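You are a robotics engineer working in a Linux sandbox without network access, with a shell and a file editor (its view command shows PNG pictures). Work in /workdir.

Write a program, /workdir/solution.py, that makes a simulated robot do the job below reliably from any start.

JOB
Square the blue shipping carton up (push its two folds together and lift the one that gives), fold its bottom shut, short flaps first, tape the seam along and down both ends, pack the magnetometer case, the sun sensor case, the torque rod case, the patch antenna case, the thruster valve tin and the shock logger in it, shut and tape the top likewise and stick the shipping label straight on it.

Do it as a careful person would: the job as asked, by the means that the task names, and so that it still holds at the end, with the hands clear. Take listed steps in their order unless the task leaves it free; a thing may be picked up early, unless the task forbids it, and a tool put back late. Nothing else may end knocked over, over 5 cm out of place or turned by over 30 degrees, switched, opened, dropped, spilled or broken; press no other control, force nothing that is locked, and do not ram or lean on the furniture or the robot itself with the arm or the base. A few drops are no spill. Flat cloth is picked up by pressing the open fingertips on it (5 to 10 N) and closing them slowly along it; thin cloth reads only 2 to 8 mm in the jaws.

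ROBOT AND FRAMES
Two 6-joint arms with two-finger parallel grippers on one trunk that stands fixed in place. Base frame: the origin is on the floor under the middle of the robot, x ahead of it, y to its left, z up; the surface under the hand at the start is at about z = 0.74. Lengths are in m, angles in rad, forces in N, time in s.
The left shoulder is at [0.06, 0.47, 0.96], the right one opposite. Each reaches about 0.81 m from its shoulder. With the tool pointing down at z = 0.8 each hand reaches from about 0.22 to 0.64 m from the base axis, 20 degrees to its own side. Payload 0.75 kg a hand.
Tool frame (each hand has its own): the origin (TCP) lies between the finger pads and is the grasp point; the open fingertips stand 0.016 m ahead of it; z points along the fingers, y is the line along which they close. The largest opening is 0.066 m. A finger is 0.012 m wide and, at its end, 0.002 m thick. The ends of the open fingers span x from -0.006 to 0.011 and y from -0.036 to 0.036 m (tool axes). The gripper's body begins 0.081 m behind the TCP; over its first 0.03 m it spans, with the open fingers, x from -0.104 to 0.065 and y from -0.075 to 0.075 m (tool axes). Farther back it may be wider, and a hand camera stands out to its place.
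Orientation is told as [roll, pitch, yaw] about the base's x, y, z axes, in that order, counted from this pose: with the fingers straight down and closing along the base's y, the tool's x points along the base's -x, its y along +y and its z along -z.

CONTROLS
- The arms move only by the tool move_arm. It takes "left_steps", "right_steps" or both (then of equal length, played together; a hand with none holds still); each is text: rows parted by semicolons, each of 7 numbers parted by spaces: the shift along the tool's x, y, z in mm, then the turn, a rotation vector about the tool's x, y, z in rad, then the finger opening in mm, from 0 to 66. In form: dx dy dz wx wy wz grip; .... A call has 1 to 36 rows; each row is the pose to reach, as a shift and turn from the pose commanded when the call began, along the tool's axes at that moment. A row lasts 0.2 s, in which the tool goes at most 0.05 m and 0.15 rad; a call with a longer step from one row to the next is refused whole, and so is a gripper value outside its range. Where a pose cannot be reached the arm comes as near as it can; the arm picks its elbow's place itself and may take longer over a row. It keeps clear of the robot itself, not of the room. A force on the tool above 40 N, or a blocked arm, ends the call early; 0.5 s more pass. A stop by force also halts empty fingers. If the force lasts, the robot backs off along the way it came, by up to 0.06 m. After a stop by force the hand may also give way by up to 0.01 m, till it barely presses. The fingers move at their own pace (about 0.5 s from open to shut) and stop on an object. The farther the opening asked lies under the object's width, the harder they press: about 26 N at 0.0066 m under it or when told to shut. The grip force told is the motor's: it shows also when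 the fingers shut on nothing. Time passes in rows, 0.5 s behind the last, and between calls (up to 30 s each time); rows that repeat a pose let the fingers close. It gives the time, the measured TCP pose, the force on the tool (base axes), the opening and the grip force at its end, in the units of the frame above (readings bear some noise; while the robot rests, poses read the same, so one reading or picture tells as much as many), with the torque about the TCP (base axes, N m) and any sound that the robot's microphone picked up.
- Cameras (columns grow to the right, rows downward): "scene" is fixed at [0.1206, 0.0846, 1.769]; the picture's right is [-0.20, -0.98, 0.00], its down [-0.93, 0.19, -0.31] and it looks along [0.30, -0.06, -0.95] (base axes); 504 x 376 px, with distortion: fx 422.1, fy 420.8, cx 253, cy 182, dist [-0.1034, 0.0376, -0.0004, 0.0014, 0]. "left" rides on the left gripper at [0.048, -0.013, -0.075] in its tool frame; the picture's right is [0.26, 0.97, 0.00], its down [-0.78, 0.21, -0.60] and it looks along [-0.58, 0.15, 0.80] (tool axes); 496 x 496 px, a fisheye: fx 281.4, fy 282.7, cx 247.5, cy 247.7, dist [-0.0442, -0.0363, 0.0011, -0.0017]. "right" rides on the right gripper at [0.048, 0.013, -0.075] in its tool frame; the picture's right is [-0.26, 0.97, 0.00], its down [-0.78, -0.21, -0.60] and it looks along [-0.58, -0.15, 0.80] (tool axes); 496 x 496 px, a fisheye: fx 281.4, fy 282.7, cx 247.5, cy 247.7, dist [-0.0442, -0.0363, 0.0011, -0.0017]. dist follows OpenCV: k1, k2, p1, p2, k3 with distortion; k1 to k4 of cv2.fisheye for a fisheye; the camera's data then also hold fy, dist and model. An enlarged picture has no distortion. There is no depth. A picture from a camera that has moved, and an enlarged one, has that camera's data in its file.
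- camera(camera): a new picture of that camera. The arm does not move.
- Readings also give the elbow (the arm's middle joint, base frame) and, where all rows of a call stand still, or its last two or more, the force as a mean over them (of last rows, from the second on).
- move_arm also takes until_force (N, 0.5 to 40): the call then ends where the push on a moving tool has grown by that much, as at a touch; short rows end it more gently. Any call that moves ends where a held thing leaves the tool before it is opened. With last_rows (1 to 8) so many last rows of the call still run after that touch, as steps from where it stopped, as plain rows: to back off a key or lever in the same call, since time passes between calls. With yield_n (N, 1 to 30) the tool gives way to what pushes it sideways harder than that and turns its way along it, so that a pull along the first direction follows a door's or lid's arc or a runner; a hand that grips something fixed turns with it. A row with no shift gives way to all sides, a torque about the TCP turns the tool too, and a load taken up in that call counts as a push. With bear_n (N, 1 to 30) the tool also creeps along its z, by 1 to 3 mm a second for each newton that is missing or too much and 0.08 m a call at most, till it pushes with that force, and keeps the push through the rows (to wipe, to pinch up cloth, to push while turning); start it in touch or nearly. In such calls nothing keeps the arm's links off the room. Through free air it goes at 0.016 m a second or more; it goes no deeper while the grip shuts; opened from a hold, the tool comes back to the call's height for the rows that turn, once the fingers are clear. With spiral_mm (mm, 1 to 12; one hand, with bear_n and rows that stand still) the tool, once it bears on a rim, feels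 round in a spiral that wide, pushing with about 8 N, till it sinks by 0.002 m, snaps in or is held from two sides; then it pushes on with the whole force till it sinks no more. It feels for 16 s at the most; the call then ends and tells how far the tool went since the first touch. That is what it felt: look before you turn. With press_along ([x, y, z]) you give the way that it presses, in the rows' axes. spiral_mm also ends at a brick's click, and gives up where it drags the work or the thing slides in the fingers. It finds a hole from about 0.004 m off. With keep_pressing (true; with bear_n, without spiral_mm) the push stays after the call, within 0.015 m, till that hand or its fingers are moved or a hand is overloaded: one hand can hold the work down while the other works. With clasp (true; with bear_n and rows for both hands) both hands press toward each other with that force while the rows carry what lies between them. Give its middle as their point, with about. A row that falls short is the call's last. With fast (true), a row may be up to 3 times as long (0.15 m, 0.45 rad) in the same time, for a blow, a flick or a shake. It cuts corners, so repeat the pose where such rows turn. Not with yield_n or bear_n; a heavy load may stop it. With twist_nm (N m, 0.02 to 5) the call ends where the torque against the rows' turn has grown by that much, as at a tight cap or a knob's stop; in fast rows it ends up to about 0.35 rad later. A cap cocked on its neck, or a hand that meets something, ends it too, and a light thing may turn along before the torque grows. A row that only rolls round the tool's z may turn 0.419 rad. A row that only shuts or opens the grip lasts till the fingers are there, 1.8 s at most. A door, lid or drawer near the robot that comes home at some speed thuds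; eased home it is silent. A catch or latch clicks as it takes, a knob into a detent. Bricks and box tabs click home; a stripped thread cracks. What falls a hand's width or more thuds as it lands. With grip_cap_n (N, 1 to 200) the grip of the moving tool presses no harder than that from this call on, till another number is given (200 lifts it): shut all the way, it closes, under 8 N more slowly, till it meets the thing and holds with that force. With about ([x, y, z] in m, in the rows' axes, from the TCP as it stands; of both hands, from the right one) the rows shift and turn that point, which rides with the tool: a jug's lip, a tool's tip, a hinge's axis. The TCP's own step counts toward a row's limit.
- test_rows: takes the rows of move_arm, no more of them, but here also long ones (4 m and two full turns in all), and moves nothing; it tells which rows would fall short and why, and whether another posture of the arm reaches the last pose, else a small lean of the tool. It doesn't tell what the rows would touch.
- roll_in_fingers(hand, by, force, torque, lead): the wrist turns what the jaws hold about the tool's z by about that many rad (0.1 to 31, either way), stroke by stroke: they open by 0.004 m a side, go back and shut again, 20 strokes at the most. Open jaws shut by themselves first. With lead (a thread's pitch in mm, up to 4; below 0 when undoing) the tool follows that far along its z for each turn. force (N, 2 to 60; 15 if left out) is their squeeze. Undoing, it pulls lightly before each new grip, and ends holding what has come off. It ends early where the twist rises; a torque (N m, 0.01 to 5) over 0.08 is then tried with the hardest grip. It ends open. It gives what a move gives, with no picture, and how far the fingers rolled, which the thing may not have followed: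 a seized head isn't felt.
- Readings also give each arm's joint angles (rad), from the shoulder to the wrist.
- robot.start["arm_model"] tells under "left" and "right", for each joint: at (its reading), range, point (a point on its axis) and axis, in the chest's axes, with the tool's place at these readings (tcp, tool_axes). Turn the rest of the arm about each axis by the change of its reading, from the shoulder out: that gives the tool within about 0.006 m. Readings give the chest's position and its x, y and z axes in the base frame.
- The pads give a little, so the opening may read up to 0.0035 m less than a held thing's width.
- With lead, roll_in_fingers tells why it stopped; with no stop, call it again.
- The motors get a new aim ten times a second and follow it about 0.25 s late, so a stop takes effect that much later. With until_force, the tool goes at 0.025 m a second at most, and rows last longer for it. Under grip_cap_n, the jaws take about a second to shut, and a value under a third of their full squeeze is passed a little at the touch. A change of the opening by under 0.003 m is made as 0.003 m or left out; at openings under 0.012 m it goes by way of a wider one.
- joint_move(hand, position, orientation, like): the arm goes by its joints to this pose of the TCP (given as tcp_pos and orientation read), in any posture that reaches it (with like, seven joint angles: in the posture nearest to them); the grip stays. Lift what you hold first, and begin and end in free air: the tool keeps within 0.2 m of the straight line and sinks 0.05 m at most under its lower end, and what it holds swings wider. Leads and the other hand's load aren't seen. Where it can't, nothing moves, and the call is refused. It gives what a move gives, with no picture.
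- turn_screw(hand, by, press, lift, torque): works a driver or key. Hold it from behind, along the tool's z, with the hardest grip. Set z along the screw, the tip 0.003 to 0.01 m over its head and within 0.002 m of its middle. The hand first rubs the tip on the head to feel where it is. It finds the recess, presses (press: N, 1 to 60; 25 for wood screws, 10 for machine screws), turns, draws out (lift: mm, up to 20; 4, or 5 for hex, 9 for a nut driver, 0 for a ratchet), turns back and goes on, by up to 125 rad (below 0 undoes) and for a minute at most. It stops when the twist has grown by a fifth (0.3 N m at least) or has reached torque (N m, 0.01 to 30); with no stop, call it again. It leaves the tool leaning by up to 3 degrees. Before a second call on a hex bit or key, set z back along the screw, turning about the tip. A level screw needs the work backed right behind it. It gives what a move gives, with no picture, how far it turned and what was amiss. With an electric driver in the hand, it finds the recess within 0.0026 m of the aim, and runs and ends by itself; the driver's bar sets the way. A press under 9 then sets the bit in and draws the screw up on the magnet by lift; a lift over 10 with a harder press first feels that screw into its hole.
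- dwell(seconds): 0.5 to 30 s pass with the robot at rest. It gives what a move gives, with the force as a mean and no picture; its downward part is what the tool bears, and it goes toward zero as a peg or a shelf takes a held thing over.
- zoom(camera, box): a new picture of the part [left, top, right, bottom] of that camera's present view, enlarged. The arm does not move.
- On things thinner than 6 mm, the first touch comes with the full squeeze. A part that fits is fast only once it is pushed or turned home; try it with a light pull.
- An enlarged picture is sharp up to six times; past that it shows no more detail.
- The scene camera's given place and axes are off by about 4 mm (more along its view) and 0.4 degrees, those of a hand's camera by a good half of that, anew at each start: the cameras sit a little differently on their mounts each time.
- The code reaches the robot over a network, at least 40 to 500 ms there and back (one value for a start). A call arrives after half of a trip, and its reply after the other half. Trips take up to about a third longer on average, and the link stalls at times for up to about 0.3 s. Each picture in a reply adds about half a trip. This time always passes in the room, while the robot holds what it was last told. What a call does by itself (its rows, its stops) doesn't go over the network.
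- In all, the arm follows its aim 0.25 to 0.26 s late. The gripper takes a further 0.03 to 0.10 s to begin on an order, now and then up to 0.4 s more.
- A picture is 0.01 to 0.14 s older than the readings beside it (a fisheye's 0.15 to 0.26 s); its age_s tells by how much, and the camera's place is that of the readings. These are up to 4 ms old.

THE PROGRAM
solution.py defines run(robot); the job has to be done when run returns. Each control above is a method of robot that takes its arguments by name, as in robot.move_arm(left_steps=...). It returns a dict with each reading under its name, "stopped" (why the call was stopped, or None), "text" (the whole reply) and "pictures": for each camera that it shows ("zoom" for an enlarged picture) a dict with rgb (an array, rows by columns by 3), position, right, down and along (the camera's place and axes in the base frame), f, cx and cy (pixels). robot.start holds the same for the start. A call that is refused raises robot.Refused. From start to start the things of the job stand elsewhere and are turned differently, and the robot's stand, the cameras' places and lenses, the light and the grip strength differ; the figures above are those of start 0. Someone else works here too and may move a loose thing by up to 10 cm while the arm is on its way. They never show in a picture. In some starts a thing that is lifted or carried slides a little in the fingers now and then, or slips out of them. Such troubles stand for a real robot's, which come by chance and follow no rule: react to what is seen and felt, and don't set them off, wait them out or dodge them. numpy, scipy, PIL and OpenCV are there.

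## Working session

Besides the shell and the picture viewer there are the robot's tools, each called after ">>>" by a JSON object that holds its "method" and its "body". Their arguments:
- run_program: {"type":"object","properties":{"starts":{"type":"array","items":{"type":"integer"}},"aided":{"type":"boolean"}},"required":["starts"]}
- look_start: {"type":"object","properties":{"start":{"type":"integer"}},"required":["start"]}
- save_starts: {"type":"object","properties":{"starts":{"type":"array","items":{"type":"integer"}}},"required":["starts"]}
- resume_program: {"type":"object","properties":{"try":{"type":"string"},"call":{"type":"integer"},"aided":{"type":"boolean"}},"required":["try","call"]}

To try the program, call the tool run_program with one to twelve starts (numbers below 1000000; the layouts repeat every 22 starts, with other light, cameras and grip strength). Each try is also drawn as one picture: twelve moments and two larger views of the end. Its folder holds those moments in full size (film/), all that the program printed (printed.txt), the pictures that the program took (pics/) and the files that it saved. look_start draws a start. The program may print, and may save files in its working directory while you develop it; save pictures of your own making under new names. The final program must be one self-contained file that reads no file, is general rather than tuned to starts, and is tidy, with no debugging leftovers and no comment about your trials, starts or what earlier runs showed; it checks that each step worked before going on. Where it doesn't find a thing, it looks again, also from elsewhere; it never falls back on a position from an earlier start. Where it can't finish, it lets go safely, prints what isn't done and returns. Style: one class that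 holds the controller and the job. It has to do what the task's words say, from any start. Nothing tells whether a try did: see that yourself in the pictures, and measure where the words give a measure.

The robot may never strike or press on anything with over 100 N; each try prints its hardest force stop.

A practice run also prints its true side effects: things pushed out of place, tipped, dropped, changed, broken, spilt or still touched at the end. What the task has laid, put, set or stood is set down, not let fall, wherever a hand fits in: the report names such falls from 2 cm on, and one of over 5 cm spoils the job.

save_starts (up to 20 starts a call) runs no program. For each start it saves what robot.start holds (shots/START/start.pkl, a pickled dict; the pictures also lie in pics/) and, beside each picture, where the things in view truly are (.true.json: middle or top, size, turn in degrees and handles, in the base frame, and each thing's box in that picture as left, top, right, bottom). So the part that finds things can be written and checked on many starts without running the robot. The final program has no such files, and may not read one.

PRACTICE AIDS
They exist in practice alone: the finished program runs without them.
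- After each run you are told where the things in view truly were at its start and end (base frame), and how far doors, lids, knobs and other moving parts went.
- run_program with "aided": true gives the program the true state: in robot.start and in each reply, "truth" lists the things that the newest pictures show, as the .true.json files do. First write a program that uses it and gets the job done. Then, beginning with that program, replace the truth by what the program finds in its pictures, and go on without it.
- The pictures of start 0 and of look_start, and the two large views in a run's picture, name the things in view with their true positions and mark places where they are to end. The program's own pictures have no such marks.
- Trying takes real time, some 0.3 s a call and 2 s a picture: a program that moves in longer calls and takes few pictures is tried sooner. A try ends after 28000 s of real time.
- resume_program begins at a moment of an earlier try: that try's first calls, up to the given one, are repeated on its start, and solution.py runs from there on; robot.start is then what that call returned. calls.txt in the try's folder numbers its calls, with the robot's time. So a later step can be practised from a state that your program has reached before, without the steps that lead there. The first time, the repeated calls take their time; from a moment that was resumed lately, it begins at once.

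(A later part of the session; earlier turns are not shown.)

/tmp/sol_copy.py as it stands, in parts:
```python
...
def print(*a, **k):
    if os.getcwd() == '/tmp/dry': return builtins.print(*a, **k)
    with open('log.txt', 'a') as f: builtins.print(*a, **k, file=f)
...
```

```bash
cd /workdir/src; cat y.py yr.py mk.sh; sed -n 1,200p dev.py; sed -n 44,72p ../runs/147_start205/calls.txt | cut -c1-150
```

```text
def run(robot, first=0, load=None, last=99):
    def go(s):
        for i, (words, *step) in list(enumerate(s.steps()))[first:last + 1]:
            print('==', i, words); ok = s.attempt(*step); s.told(); s.checkpoint('s%d' % i)
            if not ok:
                print('NOT DONE', words); builtins.print('NOT DONE', words)
                if step[0] != s.return_gun: break
            if i in (4, 6, 7, 15): T = s.where(CARTON); print('NOTE %.2f,%.2f,%d' % (*T[:2, 3], round(math.degrees(azimuth(T[:3, 0])))), '')
            if i == 13: s.park(*HANDS)
            if i in (6, 13, 15, 18): s.shot('p%02d' % i, SCENE, s.where(CARTON)[:3, 3] + UP * 0.04, 0.17)
        s.attempt(s.clear_hands)
    stages(robot, go, load=load)

_run = run
def run(robot):
    for f in sorted(glob.glob('/workdir/runs/*/s[0-9]*.pkl'))[::-1]:
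        d = pickle.load(open(f, 'rb'))
        if 'last' in d and np.allclose(d['last'][1:], np.r_[robot.start['left_tcp_pos'], robot.start['right_tcp_pos']], atol=0.002) and -1 < robot.start['time'] - d['last'][0] < 12:
            k = int(re.search(r's(\d+).pkl', f).group(1)); return _run(robot, k + 1, 's%d' % k, k + MORE)
    builtins.print('no checkpoint')
#!/bin/bash
cd /workdir/src; cat [0-8][0-9]_*.py dev.py tr.py "$@" > ../solution.py


import pickle, time
from PIL import Image
np.set_printoptions(precision=3, suppress=True, linewidth=200)
import builtins, os
def print(*a, **k):
    if os.getcwd() == '/tmp/dry': return builtins.print(*a, **k)
    with open('log.txt', 'a') as f: builtins.print(*a, **k, file=f)
NAMES = {'blue shipping carton': CARTON, 'red tape gun': GUN}
class Dev(Packer):
    def __init__(s, robot, resumed=False):
        s.n = 0; s.truth = {}; s.views = []; s.note(robot.start)
        if resumed: s.robot = robot; s.reading = robot.start
        else: super().__init__(robot)
    def note(s, r):
        for t in r.get('truth', []) or []: s.truth[NAMES.get(t['name'], t['name'].replace('blue shipping carton ', ''))] = t
    def call(s, control, **k):
        s.n += 1; r = super().call(control, **k); s.note(r)
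        if 'heard' in r.get('text', ''): print('      <%d %s>' % (s.n, r.get('heard')))
        if 'out of reach' in r.get('text', ''): print('SHORT', s.n, [l for l in r['text'].split('\n') if 'out of reach' in l])
        if r.get('stopped'): s.show('STOP ' + str(r['stopped'])[:100])
        return r
    def show(s, tag=''):
        o = f"[{s.n}] t={s.reading['time']:.0f} {tag}"
        for h in HANDS:
            o += f" | {h[0]} {s.at(h)[:3,3]} e{np.round(s.lag(h)*1000).astype(int)} F{np.round(s.reading[h+'_force']).astype(int)} g{s.gap(h)*1000:.1f}" + (f"/{s.reading[h+'_grip_force']:.0f}" if s.reading[h+'_grip_force'] > 2 else '')
        print(o)
    def save(s, name):
        pickle.dump({k: v for k, v in s.__dict__.items() if k not in ('robot', 'reading', 'views')}, open(name + '.pkl', 'wb')); print('checkpoint', name, 'call', s.n)
    def checkpoint(s, name): s.last = np.r_[s.reading['time'], s.reading['left_tcp_pos'], s.reading['right_tcp_pos']]; s.save(name)
    def restore(s, path):
        f = Packer.__new__(Packer); f.hold_still = lambda h: None
        try: Packer.__init__(f, s.robot)
        except Exception: pass
        del f.hold_still; s.__dict__.update(f.__dict__); s.__dict__.update(pickle.load(open(path, "rb")))
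    def view(s, camera, points=None, margin=0.03):
        v = super().view(camera, points, margin); v['n'] = s.n; s.views.append(v); return v
    def drawn(s, name, view, state):
        v = dict(view, pose=s.true_camera(view, state)[0]); im = v['rgb'].copy(); im[v['hidden'] > 0] += np.uint8([25, 0, 0]) * (im[v['hidden'] > 0] < 200)
        b = s.boxes(name, state, True); e, sh, _ = rim(v, b)
        for u in project(v, rim_points(b, e, sh)): cv2.circle(im, tuple(np.round(u * 8).astype(int).tolist()), 8, (0, 255, 0), -1, shift=3)
        return im
    def fit(s, name, view, reach, *a):
        r = super().fit(name, view, reach, *a); T = s.where(name, r[1])
        if getattr(s, 'quiet', 0): return r
        Image.fromarray(s.drawn(name, view, r[1])).save(f"f{view['n']:04d}_{name.split()[0]}.png")
        print(f"  [{view['n']}] fit {name.split()[0]} {view['camera']} {r[0]:.2f} {T[:3,3]} {math.degrees(azimuth(T[:3,0])):.1f}", np.round(np.degrees(r[1][PART[FOLDS]])) if name == CARTON else '', np.round(np.degrees(r[1][PART['zero', view['camera']]] + r[1][PART['play', view['camera']]]), 1) if view['camera'] in HANDS else '')
        return r
    def shot(s, name, cam=SCENE, p=None, r=0.22):
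        v = s.view(cam, p, r)
        if name: Image.fromarray(v['rgb']).save(name + '.png')
        return v
    def told(s, tag=''):
        c = s.truth.get(CARTON); g = s.truth.get(GUN)
        print(tag, 'truth', c and (c['centre'], c['yaw'], c['tilt']), ' '.join(''.join(w[0] for w in k.split()) + f"={v['now']:.0f}" for k, v in s.truth.items() if 'now' in v), *(('gun', g['centre'], g['yaw'], g['tilt']) if g and getattr(s, 'gunlog', 0) else ()))
    def rep(s, name=None, p=(0.38, -0.02, 0.9), r=0.22): s.show(); s.shot(name, SCENE, p, r); s.told(name or '')
    def move(s, paths, speed=0.15, rest=0, **o):
        r = super().move(paths, speed, rest, **o); s.show('mv'); return r
    def easiest(s, what, *a, **k):
        r = super().easiest(what, *a, **k); print('  easiest', what, r[0], {h: np.round(q, 1) for h, q in r[1].items()}); return r
import traceback, re, glob, json
def stages(robot, *steps, load=None):
    s = Dev(robot, bool(load))
    if load:
        st = re.search(r'start(\d+)', os.environ.get('DRY', '') or os.getcwd()); st = st and st.group(1)
        for f in sorted(glob.glob(f'/workdir/runs/*/{load}.pkl'))[::-1]:
            d = pickle.load(open(f, 'rb'))
            if os.environ.get('DRY') and f'start{st}/' in f or not os.environ.get('DRY') and np.allclose(d['last'][1:], np.r_[robot.start['left_tcp_pos'], robot.start['right_tcp_pos']], atol=0.002) and abs(d['last'][0] - robot.start['time']) < 31: s.restore(f); print('from', f); break
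        else: raise SystemExit('no checkpoint')
        if os.environ.get('DRY'): s.call('dwell', seconds=0.5)
    try:
        for i, step in enumerate(steps):
            print('==', getattr(step, '__name__', step)); s.whys = 0 if i == len(steps) - 1 - int(os.environ.get('BACK', 0)) or not os.environ.get('DRY') else 99
            if isinstance(step, str) and step[0] == '>': s.last = np.r_[s.reading['time'], s.reading['left_tcp_pos'], s.reading['right_tcp_pos']]; s.save(step[1:])
            elif isinstance(step, str): getattr(s, step)(); s.told()
            else: step(s); s.told()
    except Exception: print(traceback.format_exc()[-900:])
    s.show('end'); return s
def why(s, hand, poses, *but, opening=None):
    o = []
    for q in postures(hand, poses[0]):
        w = dict(room=9, reach=9, bend=9, gap=(9, ''))
        for i, T in enumerate(poses):
            q = solve(hand, T, q)
            if q is None: w['lost'] = i; break
            b = arm_balls(hand, q, s.grip[hand] if opening is None else opening, *s.held[hand])
            g = min([(round(clearance(b, x), 3), n[:6], i) for n, x in {**s.fixtures, **{n: s.boxes(n) for n in s.base}}.items() if n not in but])
            w.update(room=round(min(w['room'], joint_room(q)), 2), reach=round(min(w['reach'], spare_reach(hand, T)), 3), bend=round(min(w['bend'], abs(q[4])), 2), gap=min(w['gap'], g))
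        o.append(str(w).replace('np.float64', ''))
    return ' || '.join(o)
def brief(c): return [brief(v) for v in c] if isinstance(c, tuple) else c if isinstance(c, str) else 'T' if np.ndim(c) > 1 else np.round(c, 3).tolist()
def easiest_dev(s, what, choices, paths, *but, **k):
    choices = list(choices)
    try: r = Packer.easiest(s, what, choices, paths, *but, **k)
    except Failed:
        if k.get('least') or not what and not os.environ.get('THEN') or os.environ.get('WHAT', '') not in what: raise
        s.whys = getattr(s, 'whys', 0) + 1
        for c in choices[::1 + len(choices) // int(os.environ.get('WHY', 4))] * (s.whys <= int(os.environ.get('WHYS', 0 if os.environ.get('DRY') else 2))):
            for h, p in paths(c).items(): print('   why', brief(c), h, why(s, h, p, *but, opening=k.get('opening')))
        raise
    if not what: return r
    e = {h: round(rehearse(h, p, s.room(h, *HANDS, *but, opening=k.get('opening'), laden=k.get('laden', True)), r[1][h])[0], 2) for h, p in paths(r[0]).items()}
    s.lines = getattr(s, 'lines', {}); s.lines[what, tuple(r[1])] = ('  easiest', what, brief(r[0]), {h[0]: (float(e[h]), np.round(q, 1).tolist()) for h, q in r[1].items()}); return r
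Dev.easiest = easiest_dev

def travel_dev(s, *a, **k):
    for l in getattr(s, 'lines', {}).values(): print(*l)
    s.lines = {}; return Packer.travel(s, *a, **k)
Dev.travel = travel_dev

def upper_side_dev(s, T):
    r = Packer.upper_side(s, T); view = s.views[-1]
    middle = upright((*placed(T, s.hull())[0, 0, :2], TABLE + 0.18), azimuth(T[:3, 0]))
    top = apply(middle, level_grid((-0.09, -0.066), (0.09, 0.066), 0.003, 0))
    print('  UPPER', r, 'expected', round(T[2, 2]), [round(float(sample(likeness(name, view), project(view, top)).mean()), 3) for name in (TAPE, LABEL)])
    return r
Dev.upper_side = upper_side_dev

def looks_like_dev(s, name, points, camera=SCENE, margin=0.03):
    r = Packer.looks_like(s, name, points, camera, margin)
    if name != TAPE and not os.environ.get('DRY'):
        v = s.views[-1]; im = v['rgb'].copy(); like = likeness(name, v)
        for u in project(v, points): cv2.circle(im, tuple(np.round(u * 8).astype(int).tolist()), 8, (0, 255, 0), -1, shift=3)
        Image.fromarray(np.hstack([im, np.uint8(np.dstack([like * 255] * 3))])).save(f"k{s.n:04d}_{name.split()[0]}.png"); print('  LIKE', s.n, name, camera, '%.2f' % r.mean())
    return r
Dev.looks_like = looks_like_dev

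def slide_flat_dev(s): print('NOTE slide_flat', s.where(CARTON)[:2, 3]); r = Packer.slide_flat(s); print('NOTE to', s.where(CARTON)[:2, 3]); return r
Dev.slide_flat = slide_flat_dev

def see_held_dev(s, name, *a):
    r = Packer.see_held(s, name, *a)
    if name == LABEL and r: L = inverse(s.label_spot()) @ s.at(RIGHT) @ inverse(s.holds[LABEL]); print('LINE', round(math.degrees(azimuth(L[:3, 1]) - SQUARE), 1), L[:3, 3])
    return r
Dev.see_held = see_held_dev

def find_edge_dev(s):
    r = Packer.find_edge(s); print('EDGE', round(r, 3), s.views[-1]['camera']); Image.fromarray(s.views[-1]['rgb']).save('edge.png')
    if globals().get('BOTH_EDGES'):
        for camera in HANDS:
            s.look_from_above(camera, vec(0.34, 0.8 * SHOULDER[camera][1], TABLE), 0.25); view = s.view(camera, EDGE_STRIP[::20, ::20])
            view['hidden'] = view['hidden'] | silhouette(view, s.boxes(CARTON)); print('EDGE', camera, table_edge(view), (~out_of_sight(view, project(view, EDGE_STRIP)).any(1)).sum()); Image.fromarray(view['rgb']).save(f'edge_{camera}.png'); s.park(camera)
    return r
Dev.find_edge = find_edge_dev
44 74.7 s zoom
45 75.4 s zoom
46 75.9 s zoom
47 76.3 s zoom
48 79.0 s zoom
49 84.3 s move_arm
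50 89.8 s move_arm
51 91.0 s dwell
52 91.2 s zoom
53 92.8 s dwell
54 93.0 s zoom
55 95.8 s move_arm
56 97.6 s move_arm
57 98.7 s move_arm
58 99.9 s move_arm
59 102.1 s move_arm
60 104.4 s move_arm
61 107.6 s move_arm
62 110.0 s move_arm
63 113.0 s move_arm
64 115.8 s move_arm
65 116.0 s zoom
66 124.2 s move_arm
67 126.9 s move_arm
68 132.1 s move_arm
69 133.8 s move_arm
70 134.0 s zoom
71 141.7 s move_arm
72 144.2 s move_arm
```

```bash
cd /workdir; awk '/== 3 sq/{p=1} /checkpoint s3/{p=0} p' runs/147_start167/log.txt | grep -v "easiest take" | cut -c1-200 | head -100
```

```text
== 3 square the carton up
  [93] fit carton scene 1.00 [ 0.42  -0.229  0.746] 90.5 [1. 0. 0. 0. 0.] 
  easiest reach the folds [0, 28, 0, 0, 0, 0] {'l': (0.99, [-0.8, 0.8, 1.3, -0.5, 0.8, -0.5])}
  easiest reach the folds [0.035, 28, 0, 0, 0, 0] {'r': (0.99, [-0.2, 0.3, 2.2, 0.6, 0.9, -0.7])}
  [97] fit carton left 1.00 [ 0.419 -0.228  0.746] 91.7 [2. 0. 0. 1. 0.] [ 0.6  0.1  0.  -1.6 -0.2 -1.9]
  [99] fit carton right 0.99 [ 0.419 -0.228  0.746] 90.7 [ 2. -0.  0.  1.  0.] [ 0.3  0.  -0.2 -0.5 -0.2 -2.1]
[100] t=184 mv | l [ 0.416 -0.011  0.748] e[ 0 -2  3] F[-5  5  2] g0.0/20 | r [ 0.382 -0.429  0.757] e[-4  2 -1] F[-3  0  2] g36.0
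[101] t=186 mv | l [ 0.418 -0.012  0.744] e[ 1 -3  3] F[-3  3  2] g0.0/21 | r [ 0.387 -0.429  0.751] e[0 1 1] F[-5 -1  2] g36.0
[102] t=187 mv | l [ 0.418 -0.012  0.741] e[ 1 -3  3] F[-4  4  2] g0.0/20 | r [ 0.387 -0.43   0.75 ] e[0 1 2] F[-10  -1  12] g35.3
[103] t=188 mv | l [ 0.418 -0.012  0.74 ] e[ 1 -3  4] F[-3  3  2] g0.0/21 | r [ 0.387 -0.43   0.75 ] e[0 0 4] F[-16  -1  19] g35.0
[104] t=190 mv | l [ 0.418 -0.021  0.744] e[ 1 -2  1] F[-5  6  2] g0.0/20 | r [ 0.386 -0.42   0.757] e[-1  0 -1] F[ 5 -1 -3] g36.0
[105] t=192 mv | l [ 0.404 -0.047  0.762] e[ 0 -2  0] F[ 2 -2 -2] g0.0/20 | r [ 0.378 -0.404  0.757] e[-1 -1 -1] F[ 0 -1  1] g36.3
[106] t=195 mv | l [0.416 0.011 0.742] e[-1  0 -3] F[ 6 -6 -4] g0.0/20 | r [ 0.389 -0.451  0.754] e[2 0 0] F[-4  2  2] g36.0
  [107] fit carton scene 1.00 [ 0.42  -0.215  0.746] 87.5 [ 2. -0. -0.  1.  0.] 
[108] t=202 mv | l [0.416 0.012 0.744] e[ 0  1 -1] F[ 4 -3 -2] g0.0/20 | r [ 0.38  -0.257  0.761] e[ 7  4 18] F[-10 -11  37] g35.0
[109] t=203 STOP stopped in row 2 (right hand): the force on the tool passed its limit at 40 N (the readings are from | l [0.417 0.012 0.743] e[-13  -2  -1] F[ 4 -2 -1] g0.0/20 | r [ 0.379 -0.256  0.7
[111] t=204 mv | l [0.417 0.012 0.743] e[0 1 0] F[ 0 -1 -1] g0.0/20 | r [ 0.38  -0.256  0.761] e[0 0 0] F[-2  0  4] g35.7
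[112] t=209 mv | l [0.417 0.012 0.743] e[0 0 0] F[ 1  0 -1] g0.0/20 | r [ 0.377 -0.434  0.782] e[1 1 0] F[-4  1  1] g36.0
[113] t=212 mv | l [0.431 0.023 0.747] e[ 0 -1  3] F[-6  4  2] g0.0/20 | r [ 0.378 -0.436  0.754] e[ 2 -1  0] F[-3  1  2] g36.0
  [114] fit carton scene 1.01 [ 0.423 -0.213  0.746] 87.4 [2. 0. 0. 1. 0.] 
[115] t=215 mv | l [0.432 0.073 0.825] e[-1  1 -2] F[ 6 -5 -3] g0.0/20 | r [ 0.376 -0.486  0.834] e[1 0 0] F[ 0  1 -4] g36.0
  [118] fit carton scene 1.00 [ 0.423 -0.213  0.746] 87.4 [ 1.  0.  0. -0.  0.] 
  easiest reach the folds [0, 28, 0, 0, -0.001, 0] {'l': (0.98, [-0.8, 0.8, 1.3, -0.5, 0.8, -0.4])}
  easiest reach the folds [0.035, 28, 0, 0, -0.002, 0] {'r': (0.99, [-0.1, 0.3, 2.2, 0.7, 0.8, -0.6])}
  [122] fit carton left 0.97 [ 0.423 -0.213  0.746] 88.4 [ 1.  0.  0. -0.  0.] [ 0.6 -0.   0.1 -1.5 -0.1 -1.8]
  [124] fit carton right 0.99 [ 0.422 -0.213  0.746] 87.4 [ 2.  0. -0.  1.  0.] [ 0.3  0.2 -0.4 -0.4 -0.3 -2.1]
[125] t=240 mv | l [0.433 0.004 0.747] e[ 1 -1  3] F[-4  6  2] g0.0/20 | r [ 0.376 -0.413  0.756] e[-3  0  0] F[-2 -1  3] g36.0
[126] t=242 mv | l [0.433 0.004 0.743] e[ 1 -2  3] F[-4  4  2] g0.0/20 | r [ 0.379 -0.413  0.75 ] e[0 0 2] F[-8 -1 10] g35.7
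[127] t=243 mv | l [0.434 0.003 0.742] e[ 2 -2  5] F[-2  3  3] g0.0/20 | r [ 0.379 -0.413  0.75 ] e[1 0 3] F[-12  -1  15] g35.3
[128] t=244 mv | l [0.433 0.004 0.739] e[ 1 -2  3] F[-4  5  3] g0.0/20 | r [ 0.379 -0.413  0.75 ] e[1 0 3] F[-11  -3  16] g35.3
[129] t=246 mv | l [ 0.433 -0.005  0.745] e[ 1 -1  3] F[-6  6  3] g0.0/20 | r [ 0.377 -0.403  0.756] e[-2  0  0] F[ 4  0 -3] g36.0
[130] t=248 mv | l [ 0.418 -0.034  0.759] e[ 1 -1  0] F[ 0  1 -3] g0.0/20 | r [ 0.371 -0.388  0.758] e[-2  0  1] F[ 1 -1  1] g36.3
[131] t=251 mv | l [0.434 0.025 0.743] e[ 0  0 -1] F[ 5 -6 -3] g0.0/21 | r [ 0.379 -0.433  0.753] e[1 1 0] F[-3  1  2] g36.0
  [132] fit carton scene 1.00 [ 0.422 -0.201  0.746] 85.9 [ 2.  0. -0. -0.  0.] 
[133] t=258 mv | l [0.434 0.026 0.745] e[0 0 1] F[ 3 -4 -3] g0.0/21 | r [ 0.381 -0.241  0.761] e[ 8  5 20] F[-9 -9 37] g34.4
[134] t=259 STOP stopped in row 2 (right hand): the force on the tool passed its limit at 40 N (the readings are from | l [0.434 0.026 0.745] e[-4 -2  1] F[ 0 -1  0] g0.0/20 | r [ 0.381 -0.24   0.761]
[136] t=260 mv | l [0.434 0.026 0.745] e[0 0 0] F[ 2 -1 -1] g0.0/21 | r [ 0.381 -0.24   0.762] e[0 0 0] F[-2  1  3] g35.3
[137] t=265 mv | l [0.434 0.026 0.745] e[0 0 0] F[ 1  0 -1] g0.0/20 | r [ 0.371 -0.42   0.782] e[1 0 1] F[-5  2  1] g36.0
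[138] t=268 mv | l [0.438 0.038 0.742] e[-1  1 -2] F[ 6 -4 -4] g0.0/21 | r [ 0.373 -0.421  0.752] e[ 3 -1  0] F[-4  1  2] g36.0
  [139] fit carton scene 1.01 [ 0.425 -0.196  0.746] 85.7 [ 2.  0. -0. -0.  0.] 
[140] t=271 mv | l [0.442 0.088 0.82 ] e[ 0  0 -2] F[ 6 -5 -4] g0.0/20 | r [ 0.371 -0.471  0.833] e[1 0 0] F[-1  0 -4] g36.0
  [143] fit carton scene 0.98 [ 0.425 -0.197  0.746] 85.7 [ 1.  0.  0. -0.  0.] 
  easiest reach the folds [0, 28, 0, 0, 0.001, 0] {'l': (0.99, [-0.7, 0.8, 1.3, -0.5, 0.8, -0.3])}
  easiest reach the folds [0, 28, 0, 0, 0.002, 0] {'r': (0.99, [-0.1, 0.3, 2.1, 0.7, 0.8, -0.5])}
  [147] fit carton left 0.93 [ 0.424 -0.196  0.746] 86.6 [ 2.  0.  0. -0.  0.] [ 0.6 -0.1  0.1 -1.4 -0.1 -1.8]
  [149] fit carton right 1.06 [ 0.425 -0.197  0.746] 85.8 [ 2. -0. -0.  1.  0.] [ 0.3  0.2 -0.4 -0.4 -0.3 -2.2]
[150] t=296 mv | l [0.441 0.02  0.748] e[ 0 -2  2] F[-5  5  2] g0.0/20 | r [ 0.405 -0.397  0.758] e[-5  1 -2] F[-3  0  3] g36.0
[151] t=297 mv | l [0.442 0.019 0.745] e[ 1 -2  3] F[-5  4  3] g0.0/21 | r [ 0.408 -0.398  0.751] e[-1  0 -1] F[-5  0  3] g36.0
[152] t=299 mv | l [0.442 0.019 0.743] e[ 1 -2  3] F[-4  4  2] g0.0/20 | r [ 0.409 -0.398  0.751] e[0 0 1] F[-3  0  3] g36.0
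[153] t=300 mv | l [0.442 0.019 0.741] e[ 1 -3  4] F[-5  4  3] g0.0/21 | r [ 0.41  -0.398  0.75 ] e[0 0 2] F[-10   0  11] g35.7
[154] t=302 mv | l [0.44  0.011 0.745] e[ 0 -1  1] F[-6  5  2] g0.0/20 | r [ 0.41  -0.388  0.759] e[ 0  0 -1] F[ 3 -1 -3] g36.0
[155] t=304 mv | l [ 0.425 -0.018  0.761] e[ 1 -2  2] F[ 2 -2 -3] g0.0/21 | r [ 0.404 -0.37   0.761] e[-2  0 -1] F[ 1 -1 -1] g36.3
[156] t=306 mv | l [0.441 0.042 0.743] e[-1  1 -2] F[ 6 -6 -3] g0.0/20 | r [ 0.409 -0.417  0.756] e[1 1 1] F[-4  1  1] g36.0
  [157] fit carton scene 1.00 [ 0.424 -0.181  0.746] 84.5 [ 2.  0. -0.  0.  0.] 
[158] t=314 mv | l [0.441 0.043 0.745] e[-1  1 -1] F[ 5 -4 -3] g0.0/21 | r [ 0.416 -0.225  0.76 ] e[ 7  4 20] F[ -7 -10  35] g35.0
[159] t=315 mv | l [0.447 0.047 0.747] e[1 0 2] F[-6  4  3] g0.0/20 | r [ 0.416 -0.225  0.76 ] e[ 7  4 20] F[-5 -9 37] g34.4
[160] t=320 mv | l [0.448 0.046 0.748] e[ 2 -1  2] F[-5  3  2] g0.0/20 | r [ 0.402 -0.402  0.783] e[-2  0  0] F[ 4  0 -4] g36.0
[161] t=323 mv | l [0.447 0.057 0.744] e[ 0  0 -1] F[ 7 -5 -3] g0.0/20 | r [ 0.4   -0.402  0.755] e[-3  0 -1] F[-3  0  4] g36.0
  [162] fit carton scene 0.99 [ 0.426 -0.178  0.746] 84.6 [ 2.  0. -0.  0.  0.] 
[163] t=326 mv | l [0.452 0.107 0.823] e[ 0  0 -1] F[ 6 -4 -3] g0.0/20 | r [ 0.397 -0.451  0.835] e[2 1 0] F[-1  1 -4] g36.0
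  [166] fit carton scene 0.99 [ 0.426 -0.178  0.747] 84.6 [ 2.  0.  0. -0.  0.] 
  easiest reach the folds [0, 28, 0, 0, -0.001, 0] {'l': (0.99, [-0.7, 0.8, 1.3, -0.5, 0.8, -0.3])}
  easiest reach the folds [0, 28, 0, 0, 0.002, 0] {'r': (0.99, [-0.0, 0.3, 2.1, 0.7, 0.8, -0.5])}
  [170] fit carton left 0.95 [ 0.425 -0.177  0.747] 85.6 [2. 0. 0. 0. 0.] [ 0.6 -0.1  0.  -1.5  0.  -1.8]
  [172] fit carton right 1.05 [ 0.426 -0.178  0.747] 84.8 [ 2.  0.  0.  1. -0.] [ 0.3  0.3 -0.5 -0.5 -0.2 -2.2]
[173] t=350 mv | l [0.447 0.037 0.747] e[ 1 -2  2] F[-5  5  3] g0.0/20 | r [ 0.404 -0.379  0.757] e[-3  1 -2] F[-3  0  3] g36.0
[174] t=351 mv | l [0.447 0.037 0.742] e[ 1 -3  3] F[-4  4  3] g0.0/21 | r [ 0.405 -0.379  0.751] e[-2  1 -1] F[-4  0  4] g36.0
[175] t=352 mv | l [0.447 0.037 0.74 ] e[ 1 -3  3] F[-5  4  3] g0.0/20 | r [ 0.406 -0.379  0.75 ] e[-1  1  0] F[-5  0  5] g36.0
[176] t=354 mv | l [0.447 0.037 0.74 ] e[ 1 -3  4] F[-4  4  3] g0.0/21 | r [ 0.407 -0.379  0.75 ] e[-1  1  2] F[-11  -2  14] g35.7
[177] t=356 mv | l [0.447 0.03  0.743] e[2 0 1] F[-6  6  3] g0.0/20 | r [ 0.409 -0.37   0.76 ] e[1 0 0] F[-2  0 -1] g36.0
[178] t=357 mv | l [0.446 0.024 0.746] e[ 17  23 -10] F[ 4 15  0] g0.0/20 | r [ 0.41  -0.367  0.761] e[  6 -15  -1] F[ -4 -16  -2] g38.7/7
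[179] t=360 mv | l [0.444 0.025 0.744] e[10 17 -9] F[2 9 0] g0.0/20 | r [ 0.409 -0.351  0.827] e[  4 -11   0] F[ -2 -11  -1] g37.8/4
[180] t=368 mv | l [0.441 0.027 0.748] e[ 2  8 -9] F[ 6 -2 -5] g0.0/21 | r [ 0.42  -0.24   0.918] e[ 6 -1  6] F[-4 -4  6] g36.0
[181] t=370 mv | l [0.447 0.026 0.747] e[ 4 -1  4] F[-5  5  2] g0.0/20 | r [ 0.412 -0.32   0.872] e[1 1 1] F[1 0 2] g36.3
[182] t=373 mv | l [0.451 0.076 0.825] e[-1  1 -2] F[ 6 -5 -3] g0.0/20 | r [ 0.409 -0.37   0.952] e[1 0 0] F[-1  0 -3] g36.0
  [185] fit carton scene 0.99 [ 0.427 -0.173  0.779] 84.2 [22.  0. -0. -0.  0.] 
  easiest reach the folds [0, 28, 0, 0.04, 0, 1] {'l': (0.92, [-0.7, 0.8, 1.3, -0.5, 0.9, -0.3])}
  easiest reach the folds [0, 28, 0, 0.04, 0, 1] {'r': (0.99, [0.0, 0.2, 2.1, 0.6, 0.9, -0.3])}
  [189] fit carton left 0.98 [ 0.427 -0.172  0.779] 84.7 [22.  0. -0.  0.  0.] [ 0.6 -0.1  0.  -1.4  0.1 -1.8]
  [191] fit carton right 1.00 [ 0.426 -0.173  0.779] 84.3 [23.  0.  0.  0.  1.] [ 0.4  0.3 -0.5 -0.4 -0.1 -2.3]
[192] t=397 mv | l [0.448 0.037 0.745] e[ 0 -4  3] F[-3  2  2] g0.0/21 | r [ 0.407 -0.364  0.797] e[0 0 0] F[0 0 2] g36.0
[193] t=398 mv | l [0.442 0.016 0.752] e[ 3 -1  3] F[-7  6  3] g0.0/20 | r [ 0.409 -0.346  0.798] e[ 3 -1  1] F[-5 -2  1] g36.6
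[194] t=405 mv | l [ 0.447 -0.01   0.755] e[12 10 -2] F[4 7 4] g0.0/20 | r [ 0.419 -0.246  0.906] e[13  0 19] F[-4 -7 18] g40.3/10
[195] t=408 mv | l [0.45  0.041 0.833] e[-2  2 -2] F[ 7 -4 -3] g0.0/20 | r [ 0.42  -0.244  0.906] e[13  1 19] F[-3 -5 18] g40.0/10
[198] t=423 mv | l [0.148 0.611 1.041] e[-2  0 -2] F[2 2 1] g0.0/20 | r [ 0.434 -0.136  0.859] e[12  4 25] F[-4 -9 20] g36.6
[199] t=426 mv | l [0.148 0.611 1.041] e[-3  0 -2] F[1 2 1] g0.0/21 | r [ 0.414 -0.222  0.899] e[0 4 6] F[4 4 2] g36.9/2
[200] t=428 mv | l [0.148 0.611 1.041] e[-3  0 -2] F[2 1 1] g0.0/21 | r [ 0.418 -0.251  0.906] e[0 1 1] F[ 5  1 -1] g36.3
[201] t=430 mv | l [0.148 0.611 1.041] e[-3 -1 -2] F[2 2 2] g0.0/20 | r [ 0.413 -0.3    0.987] e[1 1 1] F[ 1  1 -3] g36.3
  [203] fit carton scene 0.82 [ 0.431 -0.147  0.828] 83.0 [92. -0.  1. -0.  0.] 
  [206] fit carton left 0.97 [ 0.432 -0.149  0.828] 82.4 [91.  0.  0.  0.  0.] [ 0.6 -0.2 -0.1 -1.6  0.  -1.7]
 truth None 
```

```bash
cd /workdir; cat src/40_seeing.py
```

```text
    # ------------------------------------------------------------ seeing

    def forget(self, key, spread=None, value=0):
        """Begin anew with one part of the estimate."""
        part = PART[key]
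        self.state[part] = value
        self.doubt[part], self.doubt[:, part] = 0, 0
        self.doubt[part, part] = np.diag(np.square(SPREADS[key] if spread is None else spread))

    def expect(self, name, T, shift=0.03, turn=0.3):
        """Take a thing to lie at about this pose, unsure only of its place and its turn on the level."""
        self.base[name] = T
        self.forget(name, vec(shift, shift, 5 * EXACT, EXACT, EXACT, EXACT if name == TIN else turn))

    def where(self, name, state=None):
        """A thing's pose, as the estimate has it."""
        change, T = (self.state if state is None else state)[PART[name]], self.base[name]
        return shifted(turned(T, change[3:], T[:3, 3]), change[:3])

    def boxes(self, name, state=None, seen=False):
        """A thing's boxes, or those of them whose outline is looked for."""
        T = self.where(name, state)
        if name != CARTON:
            return placed(T, (OUTLINES if seen else SHAPES)[name])
        shear, *upper = (self.state if state is None else state)[PART[FOLDS]]
        boxes = placed(T, carton_boxes(shear, upper, self.lower_flaps))
        boxes[:, 0, 2] += TABLE - corners(boxes)[..., 2].min() + T[2, 3] - self.base[name][2, 3]
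        return boxes

    def touches_table(self, hand):
        """Correct the estimate by the hand's lower fingertip lying on the table, unless it is too far off for that."""
        T, points, axes = chain(hand, self.read_joints(hand) + self.offsets(hand))
        tip = min(apply(T, np.outer((-1, 1), (0, self.gap(hand) / 2 + 0.002, 0))), key=lambda p: p[2])
        if abs(TABLE - tip[2]) < 0.005:
            slope = np.zeros(len(self.state))
            slope[PART["zero", hand]] = slope[PART["play", hand]] = np.cross(axes, tip - points)[:, 2]
            gain = self.doubt @ slope / (slope @ self.doubt @ slope + 0.0003 ** 2)
            self.state += gain * (TABLE - tip[2])
            self.doubt -= np.outer(gain, slope @ self.doubt)

    def true_camera(self, view, state):
        """The pose that the camera of a view truly had, and how the estimate shifts and turns that."""
        camera, T, frame = view["camera"], view["told"], view["told"][:3, :3]
        effect = np.zeros((6, len(state)))
        if camera != SCENE:
            q = view["joints"] + state[PART["zero", camera]] + state[PART["play", camera]]
            hand, points, axes = chain(camera, q)
            T = hand @ inverse(forward(camera, view["joints"])) @ T
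            frame = T[:3, :3]
            by_joints = np.c_[np.cross(axes, T[:3, 3] - points), axes].T
            effect[:, PART["zero", camera]] = effect[:, PART["play", camera]] = by_joints
        effect[:, PART["mount", camera]] = np.kron(np.eye(2), frame)
        mount = state[PART["mount", camera]]
        return T @ pose(mount[:3], rot(mount[3:])), effect

    def view(self, camera, points=None, margin=0.03):
        """An enlarged picture that takes in these points, or all there is to see."""
        lens = self.lenses[camera]
        size = np.array(lens["rgb"].shape[1::-1])
        low, high = np.zeros(2), size - 1.0
        if camera != SCENE:
            self.call("dwell", seconds=0.5)
        if points is not None:
            T = camera_pose(lens) if camera == SCENE else self.at(camera) @ self.mounts[camera]
            p = apply(inverse(T), np.reshape(points, (-1, 3)))
            pixels = lens_pixels(lens, (p[:, None] + CORNERS * (margin, margin, 0)).reshape(-1, 3))
            middle, half = (pixels.min(0) + pixels.max(0)) / 2, np.maximum(np.ptp(pixels, axis=0) / 2, size / 14)
            low, high = np.clip(middle - half, 0, size - 41), np.clip(middle + half, 40, size - 1)
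        picture = self.call("zoom", camera=camera, box=[int(v) for v in (*low, *high)])["pictures"]["zoom"]
        view = dict(camera=camera, rgb=picture["rgb"], told=camera_pose(picture), f=picture["f"],
                    centre=vec(picture["cx"], picture["cy"]), joints=camera in HANDS and self.read_joints(camera))
        view["pose"] = self.true_camera(view, self.state)[0]
        body = {hand: arm_balls(hand, self.read_joints(hand) + self.offsets(hand), self.gap(hand), *self.held[hand])
                for hand in HANDS}
        if camera != SCENE:
            body[camera] = body[camera][:2 * len(FINGER)]
        balls = np.vstack(list(body.values()))
        cubes = np.concatenate([balls[:, None, :3], view["pose"][:3, :3].T * balls[:, 3, None, None]], axis=1)
        view["hidden"] = silhouette(view, cubes)
        return view

    def fit(self, name, view, reach, shown=0.35):
        """Lay a thing's outline, of which at least some share has to be shown, on a view.

        Gives the share of it that fits, the estimate and that one's doubt.
        """
        free = np.r_[PART[name], PART[FOLDS]] if name == CARTON else np.r_[PART[name]]
        view, state, like = dict(view), self.state.copy(), likeness(name, view)
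        if name in ITEMS or (name, view["camera"]) == (GUN, SCENE):
            before_it = self.boxes(CARTON)[slice(None) if view["camera"] == SCENE else UPPER_FLAPS]
            view["hidden"] = view["hidden"] | silhouette(view, grown(before_it, 0.003))
        known = np.linalg.inv(self.doubt)
        for reach in np.geomspace(max(reach, 0.004), 0.003, 3 + int(reach ** 0.5 * 25)):
            view["pose"], effect = self.true_camera(view, state)
            boxes = self.boxes(name, state, True)
            edge, share, normals = rim(view, boxes)
            if len(edge) < 12:
                return 0, self.state, self.doubt
            points = rim_points(boxes, edge, share)
            local = apply(inverse(view["pose"]), points)
            pixel = local[:, 2] / view["f"]
            miss, in_sight = find_edges(view, like, project(view, points), normals, np.maximum(reach / pixel, 3))
            found, miss = np.isfinite(miss), np.nan_to_num(miss) * pixel
            across = np.c_[normals, -(normals * local[:, :2]).sum(1) / local[:, 2]] @ view["pose"][:3, :3].T
            slope = -np.c_[across, np.cross(points - view["pose"][:3, 3], across)] @ effect
            for i in free[np.diag(self.doubt)[free] > 2 * EXACT ** 2]:
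                nudged = self.boxes(name, state + 1e-5 * (np.arange(len(state)) == i), True)
                slope[:, i] = ((rim_points(nudged, edge, share) - points) * across).sum(1) / 1e-5
            noise, step = np.hypot(0.0015, pixel) + (reach - 0.003) / 2, np.zeros(len(state))
            for _ in range(4):
                weight = found / noise ** 2 / (1 + ((miss - slope @ step) / np.maximum(reach / 3, pixel)) ** 2)
                sureness = known + slope.T * weight @ slope
                step = np.linalg.solve(sureness, slope.T @ (weight * miss) + known @ (self.state - state))
            state += step
        fits = found & (np.abs(miss - slope @ step) < 0.0015 + pixel)
        return fits.sum() / max(in_sight.sum(), shown * len(edge)), state, np.linalg.inv(sureness)

    def see(self, name, camera=SCENE, reach=0.03, shown=0.35):
        """Look at a thing that is about where it is taken to be. Tells whether it was seen there."""
        view = self.view(camera, corners(self.boxes(name)), reach + 0.01)
        share, state, doubt = self.fit(name, view, reach, shown)
        if share >= ENOUGH:
            self.state, self.doubt = state, doubt
        return share >= ENOUGH

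    def looks_like(self, name, points, camera=SCENE, margin=0.03):
        """How much each of some points looks like a thing, from 0 to 1, in a new picture."""
        view = self.view(camera, points, margin)
        return sample(likeness(name, view), project(view, points))

    def gaze(self, hand, point, distance, lean, roll):
        """Joint angles at which the hand's camera has a point ahead of the fingers; lean is outward and sideways."""
        out = unit((point - SHOULDER[hand]) * (1, 1, 0))
        along = unit(out * math.tan(lean[0]) + np.cross(UP, out) * math.tan(lean[1]) - UP)
        T = facing(point - along * distance, along, x=-rot(UP * roll) @ out)
        return solve(hand, T @ pose((-0.03, 0, 0)))

    def look_from_above(self, hand, point, distance, lean=(0.2, 0), roll=0.0):
        """Bring the hand's camera over a point, leaning outward as far as the reach needs. Tells whether it could."""
        gap = self.room(hand)
        for further, more in itertools.product((0, 0.06, 0.12), (0, 0.2, 0.4, 0.6, -0.3)):
            q = self.gaze(hand, point, distance + further, (lean[0] + more, lean[1]), roll)
            if q is not None and gap(q) > 0.04:
                self.travel(hand, q)
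                return True
        return False

    def scan(self, camera, area, side=0.55):
        """Views of an area of the table, given by two corners, tile by tile."""
        counts = np.ceil(np.ptp(area, axis=0) / side).astype(int)
        size = np.ptp(area, axis=0) / counts
        tiles = [area[0] + size * index + np.outer((0, 1), size) for index in np.ndindex(*counts)]
        return [(self.view(camera, corners(box((*tile.mean(0), TABLE + 0.04), (*size, 0.08))), 0.05), tile)
                for tile in tiles]

    def could_lie(self, name, point):
        """Tells whether a point is on the table and, for a thing to be packed, not in another or behind the board."""
        taken = clearance(vec(*point, 0.003)[None], self.surroundings(name, "clutter")) < 0
        return point[0] > self.edge and not (name in ITEMS and (taken or self.screens(BOARD, point)))

    def seek(self, name, scan):
        """Try the places in a scan that look most like a thing. Tells whether it is at one of them."""
        before = self.state.copy(), self.doubt.copy(), self.base[name]
        turns = np.radians({CARTON: np.arange(-48, 49, 3), GUN: np.arange(0, 360, 4), LABEL: np.arange(-60, 61, 5),
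                            BOARD: np.arange(-30, 31, 2), TIN: [0]}.get(name, np.arange(0, 180, 10)))
        self.loosen(name)
        camera, places = scan[0][0]["camera"], []
        for T in ways_to_lie(name) if name in self.fallen else [self.where(name)]:
            self.expect(name, T)
            for view, tile in scan:
                found = likely_places(view, likeness(name, view), self.boxes(name, seen=True), T[:3, 3], tile, turns)
                places += [(score, pose((x, y, T[2, 3]), rot(UP * turn) @ T[:3, :3])) for score, x, y, turn in found
                           if self.could_lie(name, vec(x, y, T[2, 3]))]
        for _, T in sorted(places, key=lambda place: -place[0])[:4]:
            self.expect(name, T, 0.015, 0.15)
            reach = 0.015 if camera in HANDS else 0.012 if name in (CARTON, GUN) else 0.008
            if self.see(name, camera, reach, shown=0.35 if name == CARTON else 0.8):
                self.fallen.discard(name)
                return True
        self.state, self.doubt, self.base[name] = before
        return False

    def find(self, name, area, scan=None):
        """Search an area for a thing: with the scene camera, with the arms out of its way, and from the hands."""
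        if self.seek(name, scan or self.scan(SCENE, area)):
            return
        free = [hand for hand in HANDS if not self.held[hand] and np.linalg.norm(self.lag(hand)) < 0.015]
        self.park(*free, *[hand for hand in HANDS if self.holding[hand] in ITEMS])
        if self.seek(name, self.scan(SCENE, area, 0.35)):
            return
        points = level_grid(np.maximum(area[0], (self.edge, -1)) + 0.04, area[1], 0.11, TABLE).reshape(-1, 3)
        for point in sorted(points, key=lambda point: math.dist(point[:2], np.mean(area, 0))):
            for hand in sorted(free, key=lambda hand: math.dist(SHOULDER[hand], point))[:1]:
                self.park(*[other for other in free if other != hand])
                nearer = point + unit((SHOULDER[hand] - point) * (1, 1, 0)) * 0.06
                if self.look_from_above(hand, nearer, 0.25) and self.seek(name, self.scan(hand, around(point, 0.07))):
                    return self.park(hand)
        self.park(*free)
        if not self.seek(name, self.scan(SCENE, WORKTOP)):
            raise Failed(f"the {name} is nowhere to be seen")

    def screens(self, name, point):
        """Tells whether a thing is in the way of the scene camera's view of a point."""
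        sight = beads((point, camera_pose(self.lenses[SCENE])[:3, 3], 0.015))
        return name in self.base and clearance(sight, self.boxes(name)) < 0

    def check_place(self, name, surely=False):
        """Make sure of where a thing is, which someone may have moved. Tells whether it is where it was.

        Unless it has to be sure, a thing behind the carton is left to be looked at by the hand that takes it.
        """
        T = self.where(name)
        self.loosen(name, 0.005, 0.05)
        excused = name in (*ITEMS, GUN) and not surely and self.screens(CARTON, T[:3, 3])
        if name in self.fallen or not (self.see(name, SCENE, 0.012) or excused):
            self.find(name, around(T[:3, 3], 0.15))
        return not self.has_moved(name, T)

    def expect_carton(self, T, folds, spread=STANDING):
        """Guess at the carton's pose and its folds' angles. Flaps that have never been folded stand quite straight."""
        straight = np.r_[False, np.abs(folds[1:]) < 15]
        self.expect(CARTON, T, 0.02, 0.1)
        self.forget(FOLDS, np.where(straight, 0.02, spread), np.where(straight, 0, np.radians(folds)))

    def see_guesses(self, guesses, spread=STANDING):
        """Find the carton by the best of some guesses at its pose and at the angles of its shear and upper flaps."""
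        fits = []
        for search in (0, 0.15, 0.3):
            view = self.view(SCENE, [T[:3, 3] for T, _ in guesses], max(0.24, search + 0.09))
            for T, folds in guesses:
                self.expect_carton(T, folds, spread)
                if search:
                    self.seek(CARTON, [(view, around(T[:3, 3], search))])
                fits.append((*self.fit(CARTON, view, 0.01 if search else 0.025), self.base[CARTON]))
                if fits[-1][0] > 0.78:
                    break
            share, self.state, self.doubt, self.base[CARTON] = max(fits, key=lambda fit: fit[0])
            if share > 0.7:
                return
        self.check_place(CARTON)

    def look_round(self):
        """Make sure of where the loose things lie."""
        names = [name for name in (*ITEMS, GUN) if name in self.base]
        view = self.view(SCENE, [self.where(name)[:3, 3] for name in names], 0.1)
        for name in names:
            self.loosen(name, 0.003, 0.03)
            if self.fit(name, view, 0.008)[0] < ENOUGH:
                self.check_place(name)

    def loosen(self, name, shift=0.03, turn=0.3):
        """Allow that a thing has shifted and turned on the level."""
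        T = self.where(name)
        self.expect(name, pose((*T[:2, 3], self.base[name][2, 3]), T[:3, :3]), shift, turn)

    def find_carton(self):
        """Find the flat carton and the board behind it. All else is not known yet, and counts as a low layer."""
        self.fixtures["clutter"] = box((0.7, 0, TABLE), (1, 2.4, 0.11))
        self.park(*sorted(HANDS, key=lambda hand: abs(self.at(hand)[1, 3]), reverse=True))
        whole = self.view(SCENE, corners(box((0.5, 0, TABLE), (0.75, 1, 0))))
        self.forget(FOLDS, [0.003] + [EXACT] * 4, (rad(2), 0, 0, 0, 0))
        self.expect(CARTON, facing((0.4, 0, TABLE), (-1, 0, 0), x=(0, 1, 0)))
        middle = np.array(((0.25, -0.35), (0.65, 0.2)))
        self.find(CARTON, middle, [(whole, middle)])
        behind = np.array(((0.55, -0.35), (0.9, 0.35)))
        self.expect(BOARD, pose((*behind.mean(0), TABLE + HEIGHTS[BOARD])))
        if not (self.seek(BOARD, [(whole, behind)]) or self.seek(BOARD, self.scan(SCENE, behind))):
            del self.base[BOARD]

    def calibrate(self):
        """Learn where the joints' zero points truly are from each hand's views of the flat carton."""
        self.find_carton()
        for hand, side in SIDES:
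            seen = 0
            for along, distance, lean, roll in ((0.05, 0.26, (0.3, 0), 0.9), (0.12, 0.17, (0.1, 0.5), -0.3),
                                                (0, 0.18, (0.7, 0), 0), (0.08, 0.2, (0.2, -0.5), 1.3)):
                point = apply(self.where(CARTON), (along * side, 0, 0))
                if self.look_from_above(hand, point, distance, (lean[0], lean[1] * side), roll * side):
                    seen += (self.see(CARTON, hand, 0.035)
                             or not self.check_place(CARTON) and self.see(CARTON, hand, 0.035))
            self.park(hand)
            if not seen:
                raise Failed(f"the {hand} hand's camera doesn't show the carton")

    def find_edge(self):
        """Find the table's near edge with the scene camera or, if an arm hides it from that, from a hand."""
        for camera, y in ((SCENE, 0), (LEFT, 0.35), (RIGHT, -0.38)):
            if camera == SCENE or self.look_from_above(camera, vec(0.3, y, TABLE), 0.25, (0, 0)):
                view = self.view(camera, EDGE_STRIP[::20, ::20])
                edge = table_edge(dict(view, hidden=view["hidden"] | silhouette(view, self.boxes(CARTON))))
                self.park(*HANDS)
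                if edge:
                    return edge
        raise Failed("the table's edge is nowhere to be seen")

    def survey(self):
        """Find all else that the job needs."""
        self.edge = self.find_edge()
        for names, area in ((ITEMS, ((0.22, -0.25), (0.74, 0.6))), ((GUN, LABEL), ((0.32, -0.68), (0.82, -0.2)))):
            scan = self.scan(SCENE, area)
            for name in names:
                self.expect(name, pose((*np.mean(area, 0), TABLE + HEIGHTS[name])))
                self.find(name, area, scan)
        self.fixtures["feeder"] = placed(self.where(LABEL), FEEDER)
        del self.fixtures["clutter"]

    def approach(self, name, plan):
        """Bring hands near a thing, as plan() gives their joint angles and openings, and see that it is still there."""
        for _ in range(4):
            goals = plan()
            for hand, (q, opening) in goals.items():
                self.travel(hand, q, opening)
            before = self.where(name)
            self.loosen(name, 0.004, 0.03)
            seen = [self.see(name, hand, 0.01) for hand in goals]
            if (any(seen) or self.see(name, SCENE, 0.01)) and not self.has_moved(name, before):
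                return
            self.park(*goals)
            self.check_place(name, surely=True)
        raise Failed(f"the {name} isn't where it was seen")

    def has_moved(self, name, before, by=0.014):
        return name in self.fallen or np.dot(apart(before, self.where(name)), (1, 0.05)) > by
```

```bash
cd /workdir; cat > dev/sq2.py <<'E'
import glob,re,sys
for f in sorted(glob.glob('/workdir/runs/*_start*/log.txt')):
    run=int(f.split('/')[-2].split('_')[0])
    if run<int(sys.argv[1]): continue
    t=open(f).read()
    m=re.search(r'== 3 square.*?(checkpoint s3|\Z)',t,re.S)
    if not m: continue
    mv=re.findall(r'^\[\d+\] t=\d+ mv \| l \[([^\]]*)\] e\[([^\]]*)\] F\[([^\]]*)\][^|]*\| r \[([^\]]*)\] e\[([^\]]*)\] F\[([^\]]*)\]',m.group(0),re.M)
    mv=[[[float(x) for x in g.split()] for g in r] for r in mv]
    i=next((i for i,r in enumerate(mv) if r[0][2]<0.752 and r[3][2]<0.765),None)
    if i is None: continue
    s=mv[i:i+9]
    print(f.split('/')[-2].ljust(14),'L',' '.join('%d/%d'%(round(r[0][2]*1000-740),r[2][2]) for r in s[:7]).ljust(50),'R',' '.join('%d/%d'%(round(r[3][2]*1000-740),r[5][2]) for r in s[:8]))
E
python3 dev/sq2.py 142
```

```text
142_start1064  L 6/3 2/3 1/6 1/9 4/2 6/0 5/0                        R 17/3 12/23 12/22 12/22 19/2 20/-3 86/3 178/8
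142_start144   L 7/2 2/2 0/5 0/8 4/1 6/0 4/1                        R 17/2 12/12 12/20 12/19 19/3 20/-3 85/-2 177/7
142_start145   L 7/3 2/3 1/3 0/3 4/2 8/-3 7/0                       R 16/2 12/11 11/18 11/18 17/-3 15/2 85/-2 179/-1
142_start146   L 6/2 2/5 2/11 2/15 3/2 5/0 4/0                      R 15/2 10/12 10/12 10/26 16/2 16/-3 83/0 178/8
142_start147   L 7/2 4/2 2/2 2/6 4/1 13/-3 3/-4                     R 16/2 12/12 12/18 12/18 20/2 27/-3 13/2 12/2
142_start148   L 7/2 4/3 2/2 0/4 6/1 22/-3 4/-4                     R 18/2 11/6 11/11 10/16 19/-3 18/2 15/1 21/33
142_start149   L 8/2 3/2 0/3 -2/2 4/2 7/0 3/2                       R 17/3 8/4 8/8 8/8 14/-3 12/0 81/0 179/2
142_start150   L 7/3 1/3 -1/2 -2/4 3/2 16/-3 4/-4                   R 17/2 14/20 14/20 14/20 18/2 22/-3 14/2 21/34
142_start151   L 8/2 2/3 0/2 -1/6 4/2 5/0 4/2                       R 18/4 10/2 9/6 9/13 17/2 19/-3 84/-2 178/6
142_start152   L 6/2 0/3 0/6 0/9 3/3 5/-4 3/7                       R 17/2 9/1 9/11 9/14 18/2 19/-4 87/0 180/8
142_start153   L 8/1 3/2 2/3 2/6 4/1 6/0 5/0                        R 17/2 11/3 9/3 8/12 18/3 21/-4 87/-2 179/8
142_start154   L 7/3 3/3 1/2 -1/8 4/2 8/-3 5/0                      R 17/2 11/13 11/11 11/31 19/2 19/-4 86/-3 176/6
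144_start155   L 9/2 5/2 2/3 0/3 4/2 19/-3 2/-3                     R 16/4 10/9 10/18 10/18 18/-2 20/-2 14/2 21/36
144_start156   L 6/2 5/9 4/12 4/16 3/3 4/0 5/-2                     R 16/2 13/21 13/21 13/22 18/2 21/-2 87/0 179/7
144_start157   L 6/3 3/3 1/6 1/7 3/2 6/0 4/0                        R 17/2 11/10 11/15 11/14 18/2 19/-3 86/-1 177/6
144_start158   L 6/4 1/3 0/5 1/10 3/3 7/-2 5/0                      R 18/1 10/9 10/11 10/11 19/-1 19/-1 85/0 178/9
144_start159   L 6/4 1/3 -1/6 -1/11 3/3 6/0 5/1                     R 16/1 10/10 10/18 10/16 17/2 20/-2 87/-1 179/7
144_start160   L 6/3 1/4 1/6 1/10 2/2 8/-3 7/-1                     R 19/3 10/6 10/9 10/15 16/3 18/-4 83/-1 177/5
144_start161   L 7/2 1/2 0/2 -1/7 3/1 4/0 4/1                       R 19/2 11/4 11/4 12/5 16/-3 16/5 86/2 177/6
144_start162   L 7/2 2/2 1/3 -2/3 4/4 7/-2 5/0                      R 16/2 11/12 11/22 11/23 16/3 17/-1 86/0 178/8
144_start163   L 6/3 2/5 2/8 2/12 2/1 5/-2 5/-1                     R 15/3 9/9 9/17 9/17 15/-4 13/4 84/2 177/6
144_start164   L 6/3 1/3 0/4 0/6 4/2 8/-2 7/0                       R 17/2 10/9 10/18 10/15 17/-4 16/0 86/0 178/8
144_start165   L 7/3 3/5 3/10 2/16 4/3 6/0 4/0                      R 18/4 10/3 9/3 8/7 19/3 21/-2 85/-2 178/6
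144_start166   L 6/3 2/4 2/7 2/9 4/3 7/0 5/-1                       R 18/2 10/2 10/12 10/15 18/3 19/-4 85/0 177/5
147_start167   L 8/2 4/2 1/2 0/2 4/2 22/-2 2/-4                     R 17/2 11/2 10/12 10/19 17/-3 17/1 14/2 21/37
147_start168   L 5/3 2/8 2/16 1/17 2/2 4/0 4/1                      R 16/2 7/3 5/8 6/14 16/3 16/-2 84/2 177/6
147_start169   L 8/3 4/2 2/2 0/2 5/2 14/-3 3/-4                     R 17/2 10/3 8/3 7/3 18/2 25/-3 13/2 94/-4
147_start170   L 7/2 2/2 2/4 2/6 4/2 8/-3 6/0                       R 17/4 11/4 10/12 11/12 18/-3 16/2 87/0 180/0
147_start171   L 8/2 3/2 1/2 0/4 5/2 9/-2 7/0                       R 17/2 7/1 5/5 5/7 16/-3 13/1 82/0 179/-1
147_start172   L 6/2 1/2 -1/2 -2/5 3/2 7/0 5/0                      R 18/3 13/18 13/19 13/20 18/2 19/-4 85/-1 178/5
147_start173   L 8/3 3/2 1/2 0/5 4/1 7/0 6/0                        R 19/2 13/15 13/15 13/14 18/1 19/-2 84/-2 178/6
147_start174   L 7/2 2/2 1/7 1/13 3/2 6/0 5/0                       R 17/3 9/3 8/4 7/5 18/3 19/-5 86/0 179/7
147_start175   L 9/1 4/3 3/4 3/6 4/2 6/0 3/1                        R 17/2 9/3 9/9 9/11 18/2 20/-4 86/0 180/8
147_start176   L 7/2 2/2 1/2 0/4 4/2 7/0 4/0                        R 18/2 12/24 12/24 12/24 18/2 20/-3 86/-3 177/6
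147_start183   L 6/2 1/3 0/3 -1/10 3/2 4/0 4/1                      R 18/1 13/4 13/6 13/8 16/-4 15/4 86/2 178/6
147_start205   L 6/3 1/3 -1/6 -1/12 3/2 5/-3 4/0                    R 17/3 15/8 15/8 16/9 18/-4 16/4 80/-1 72/4
```

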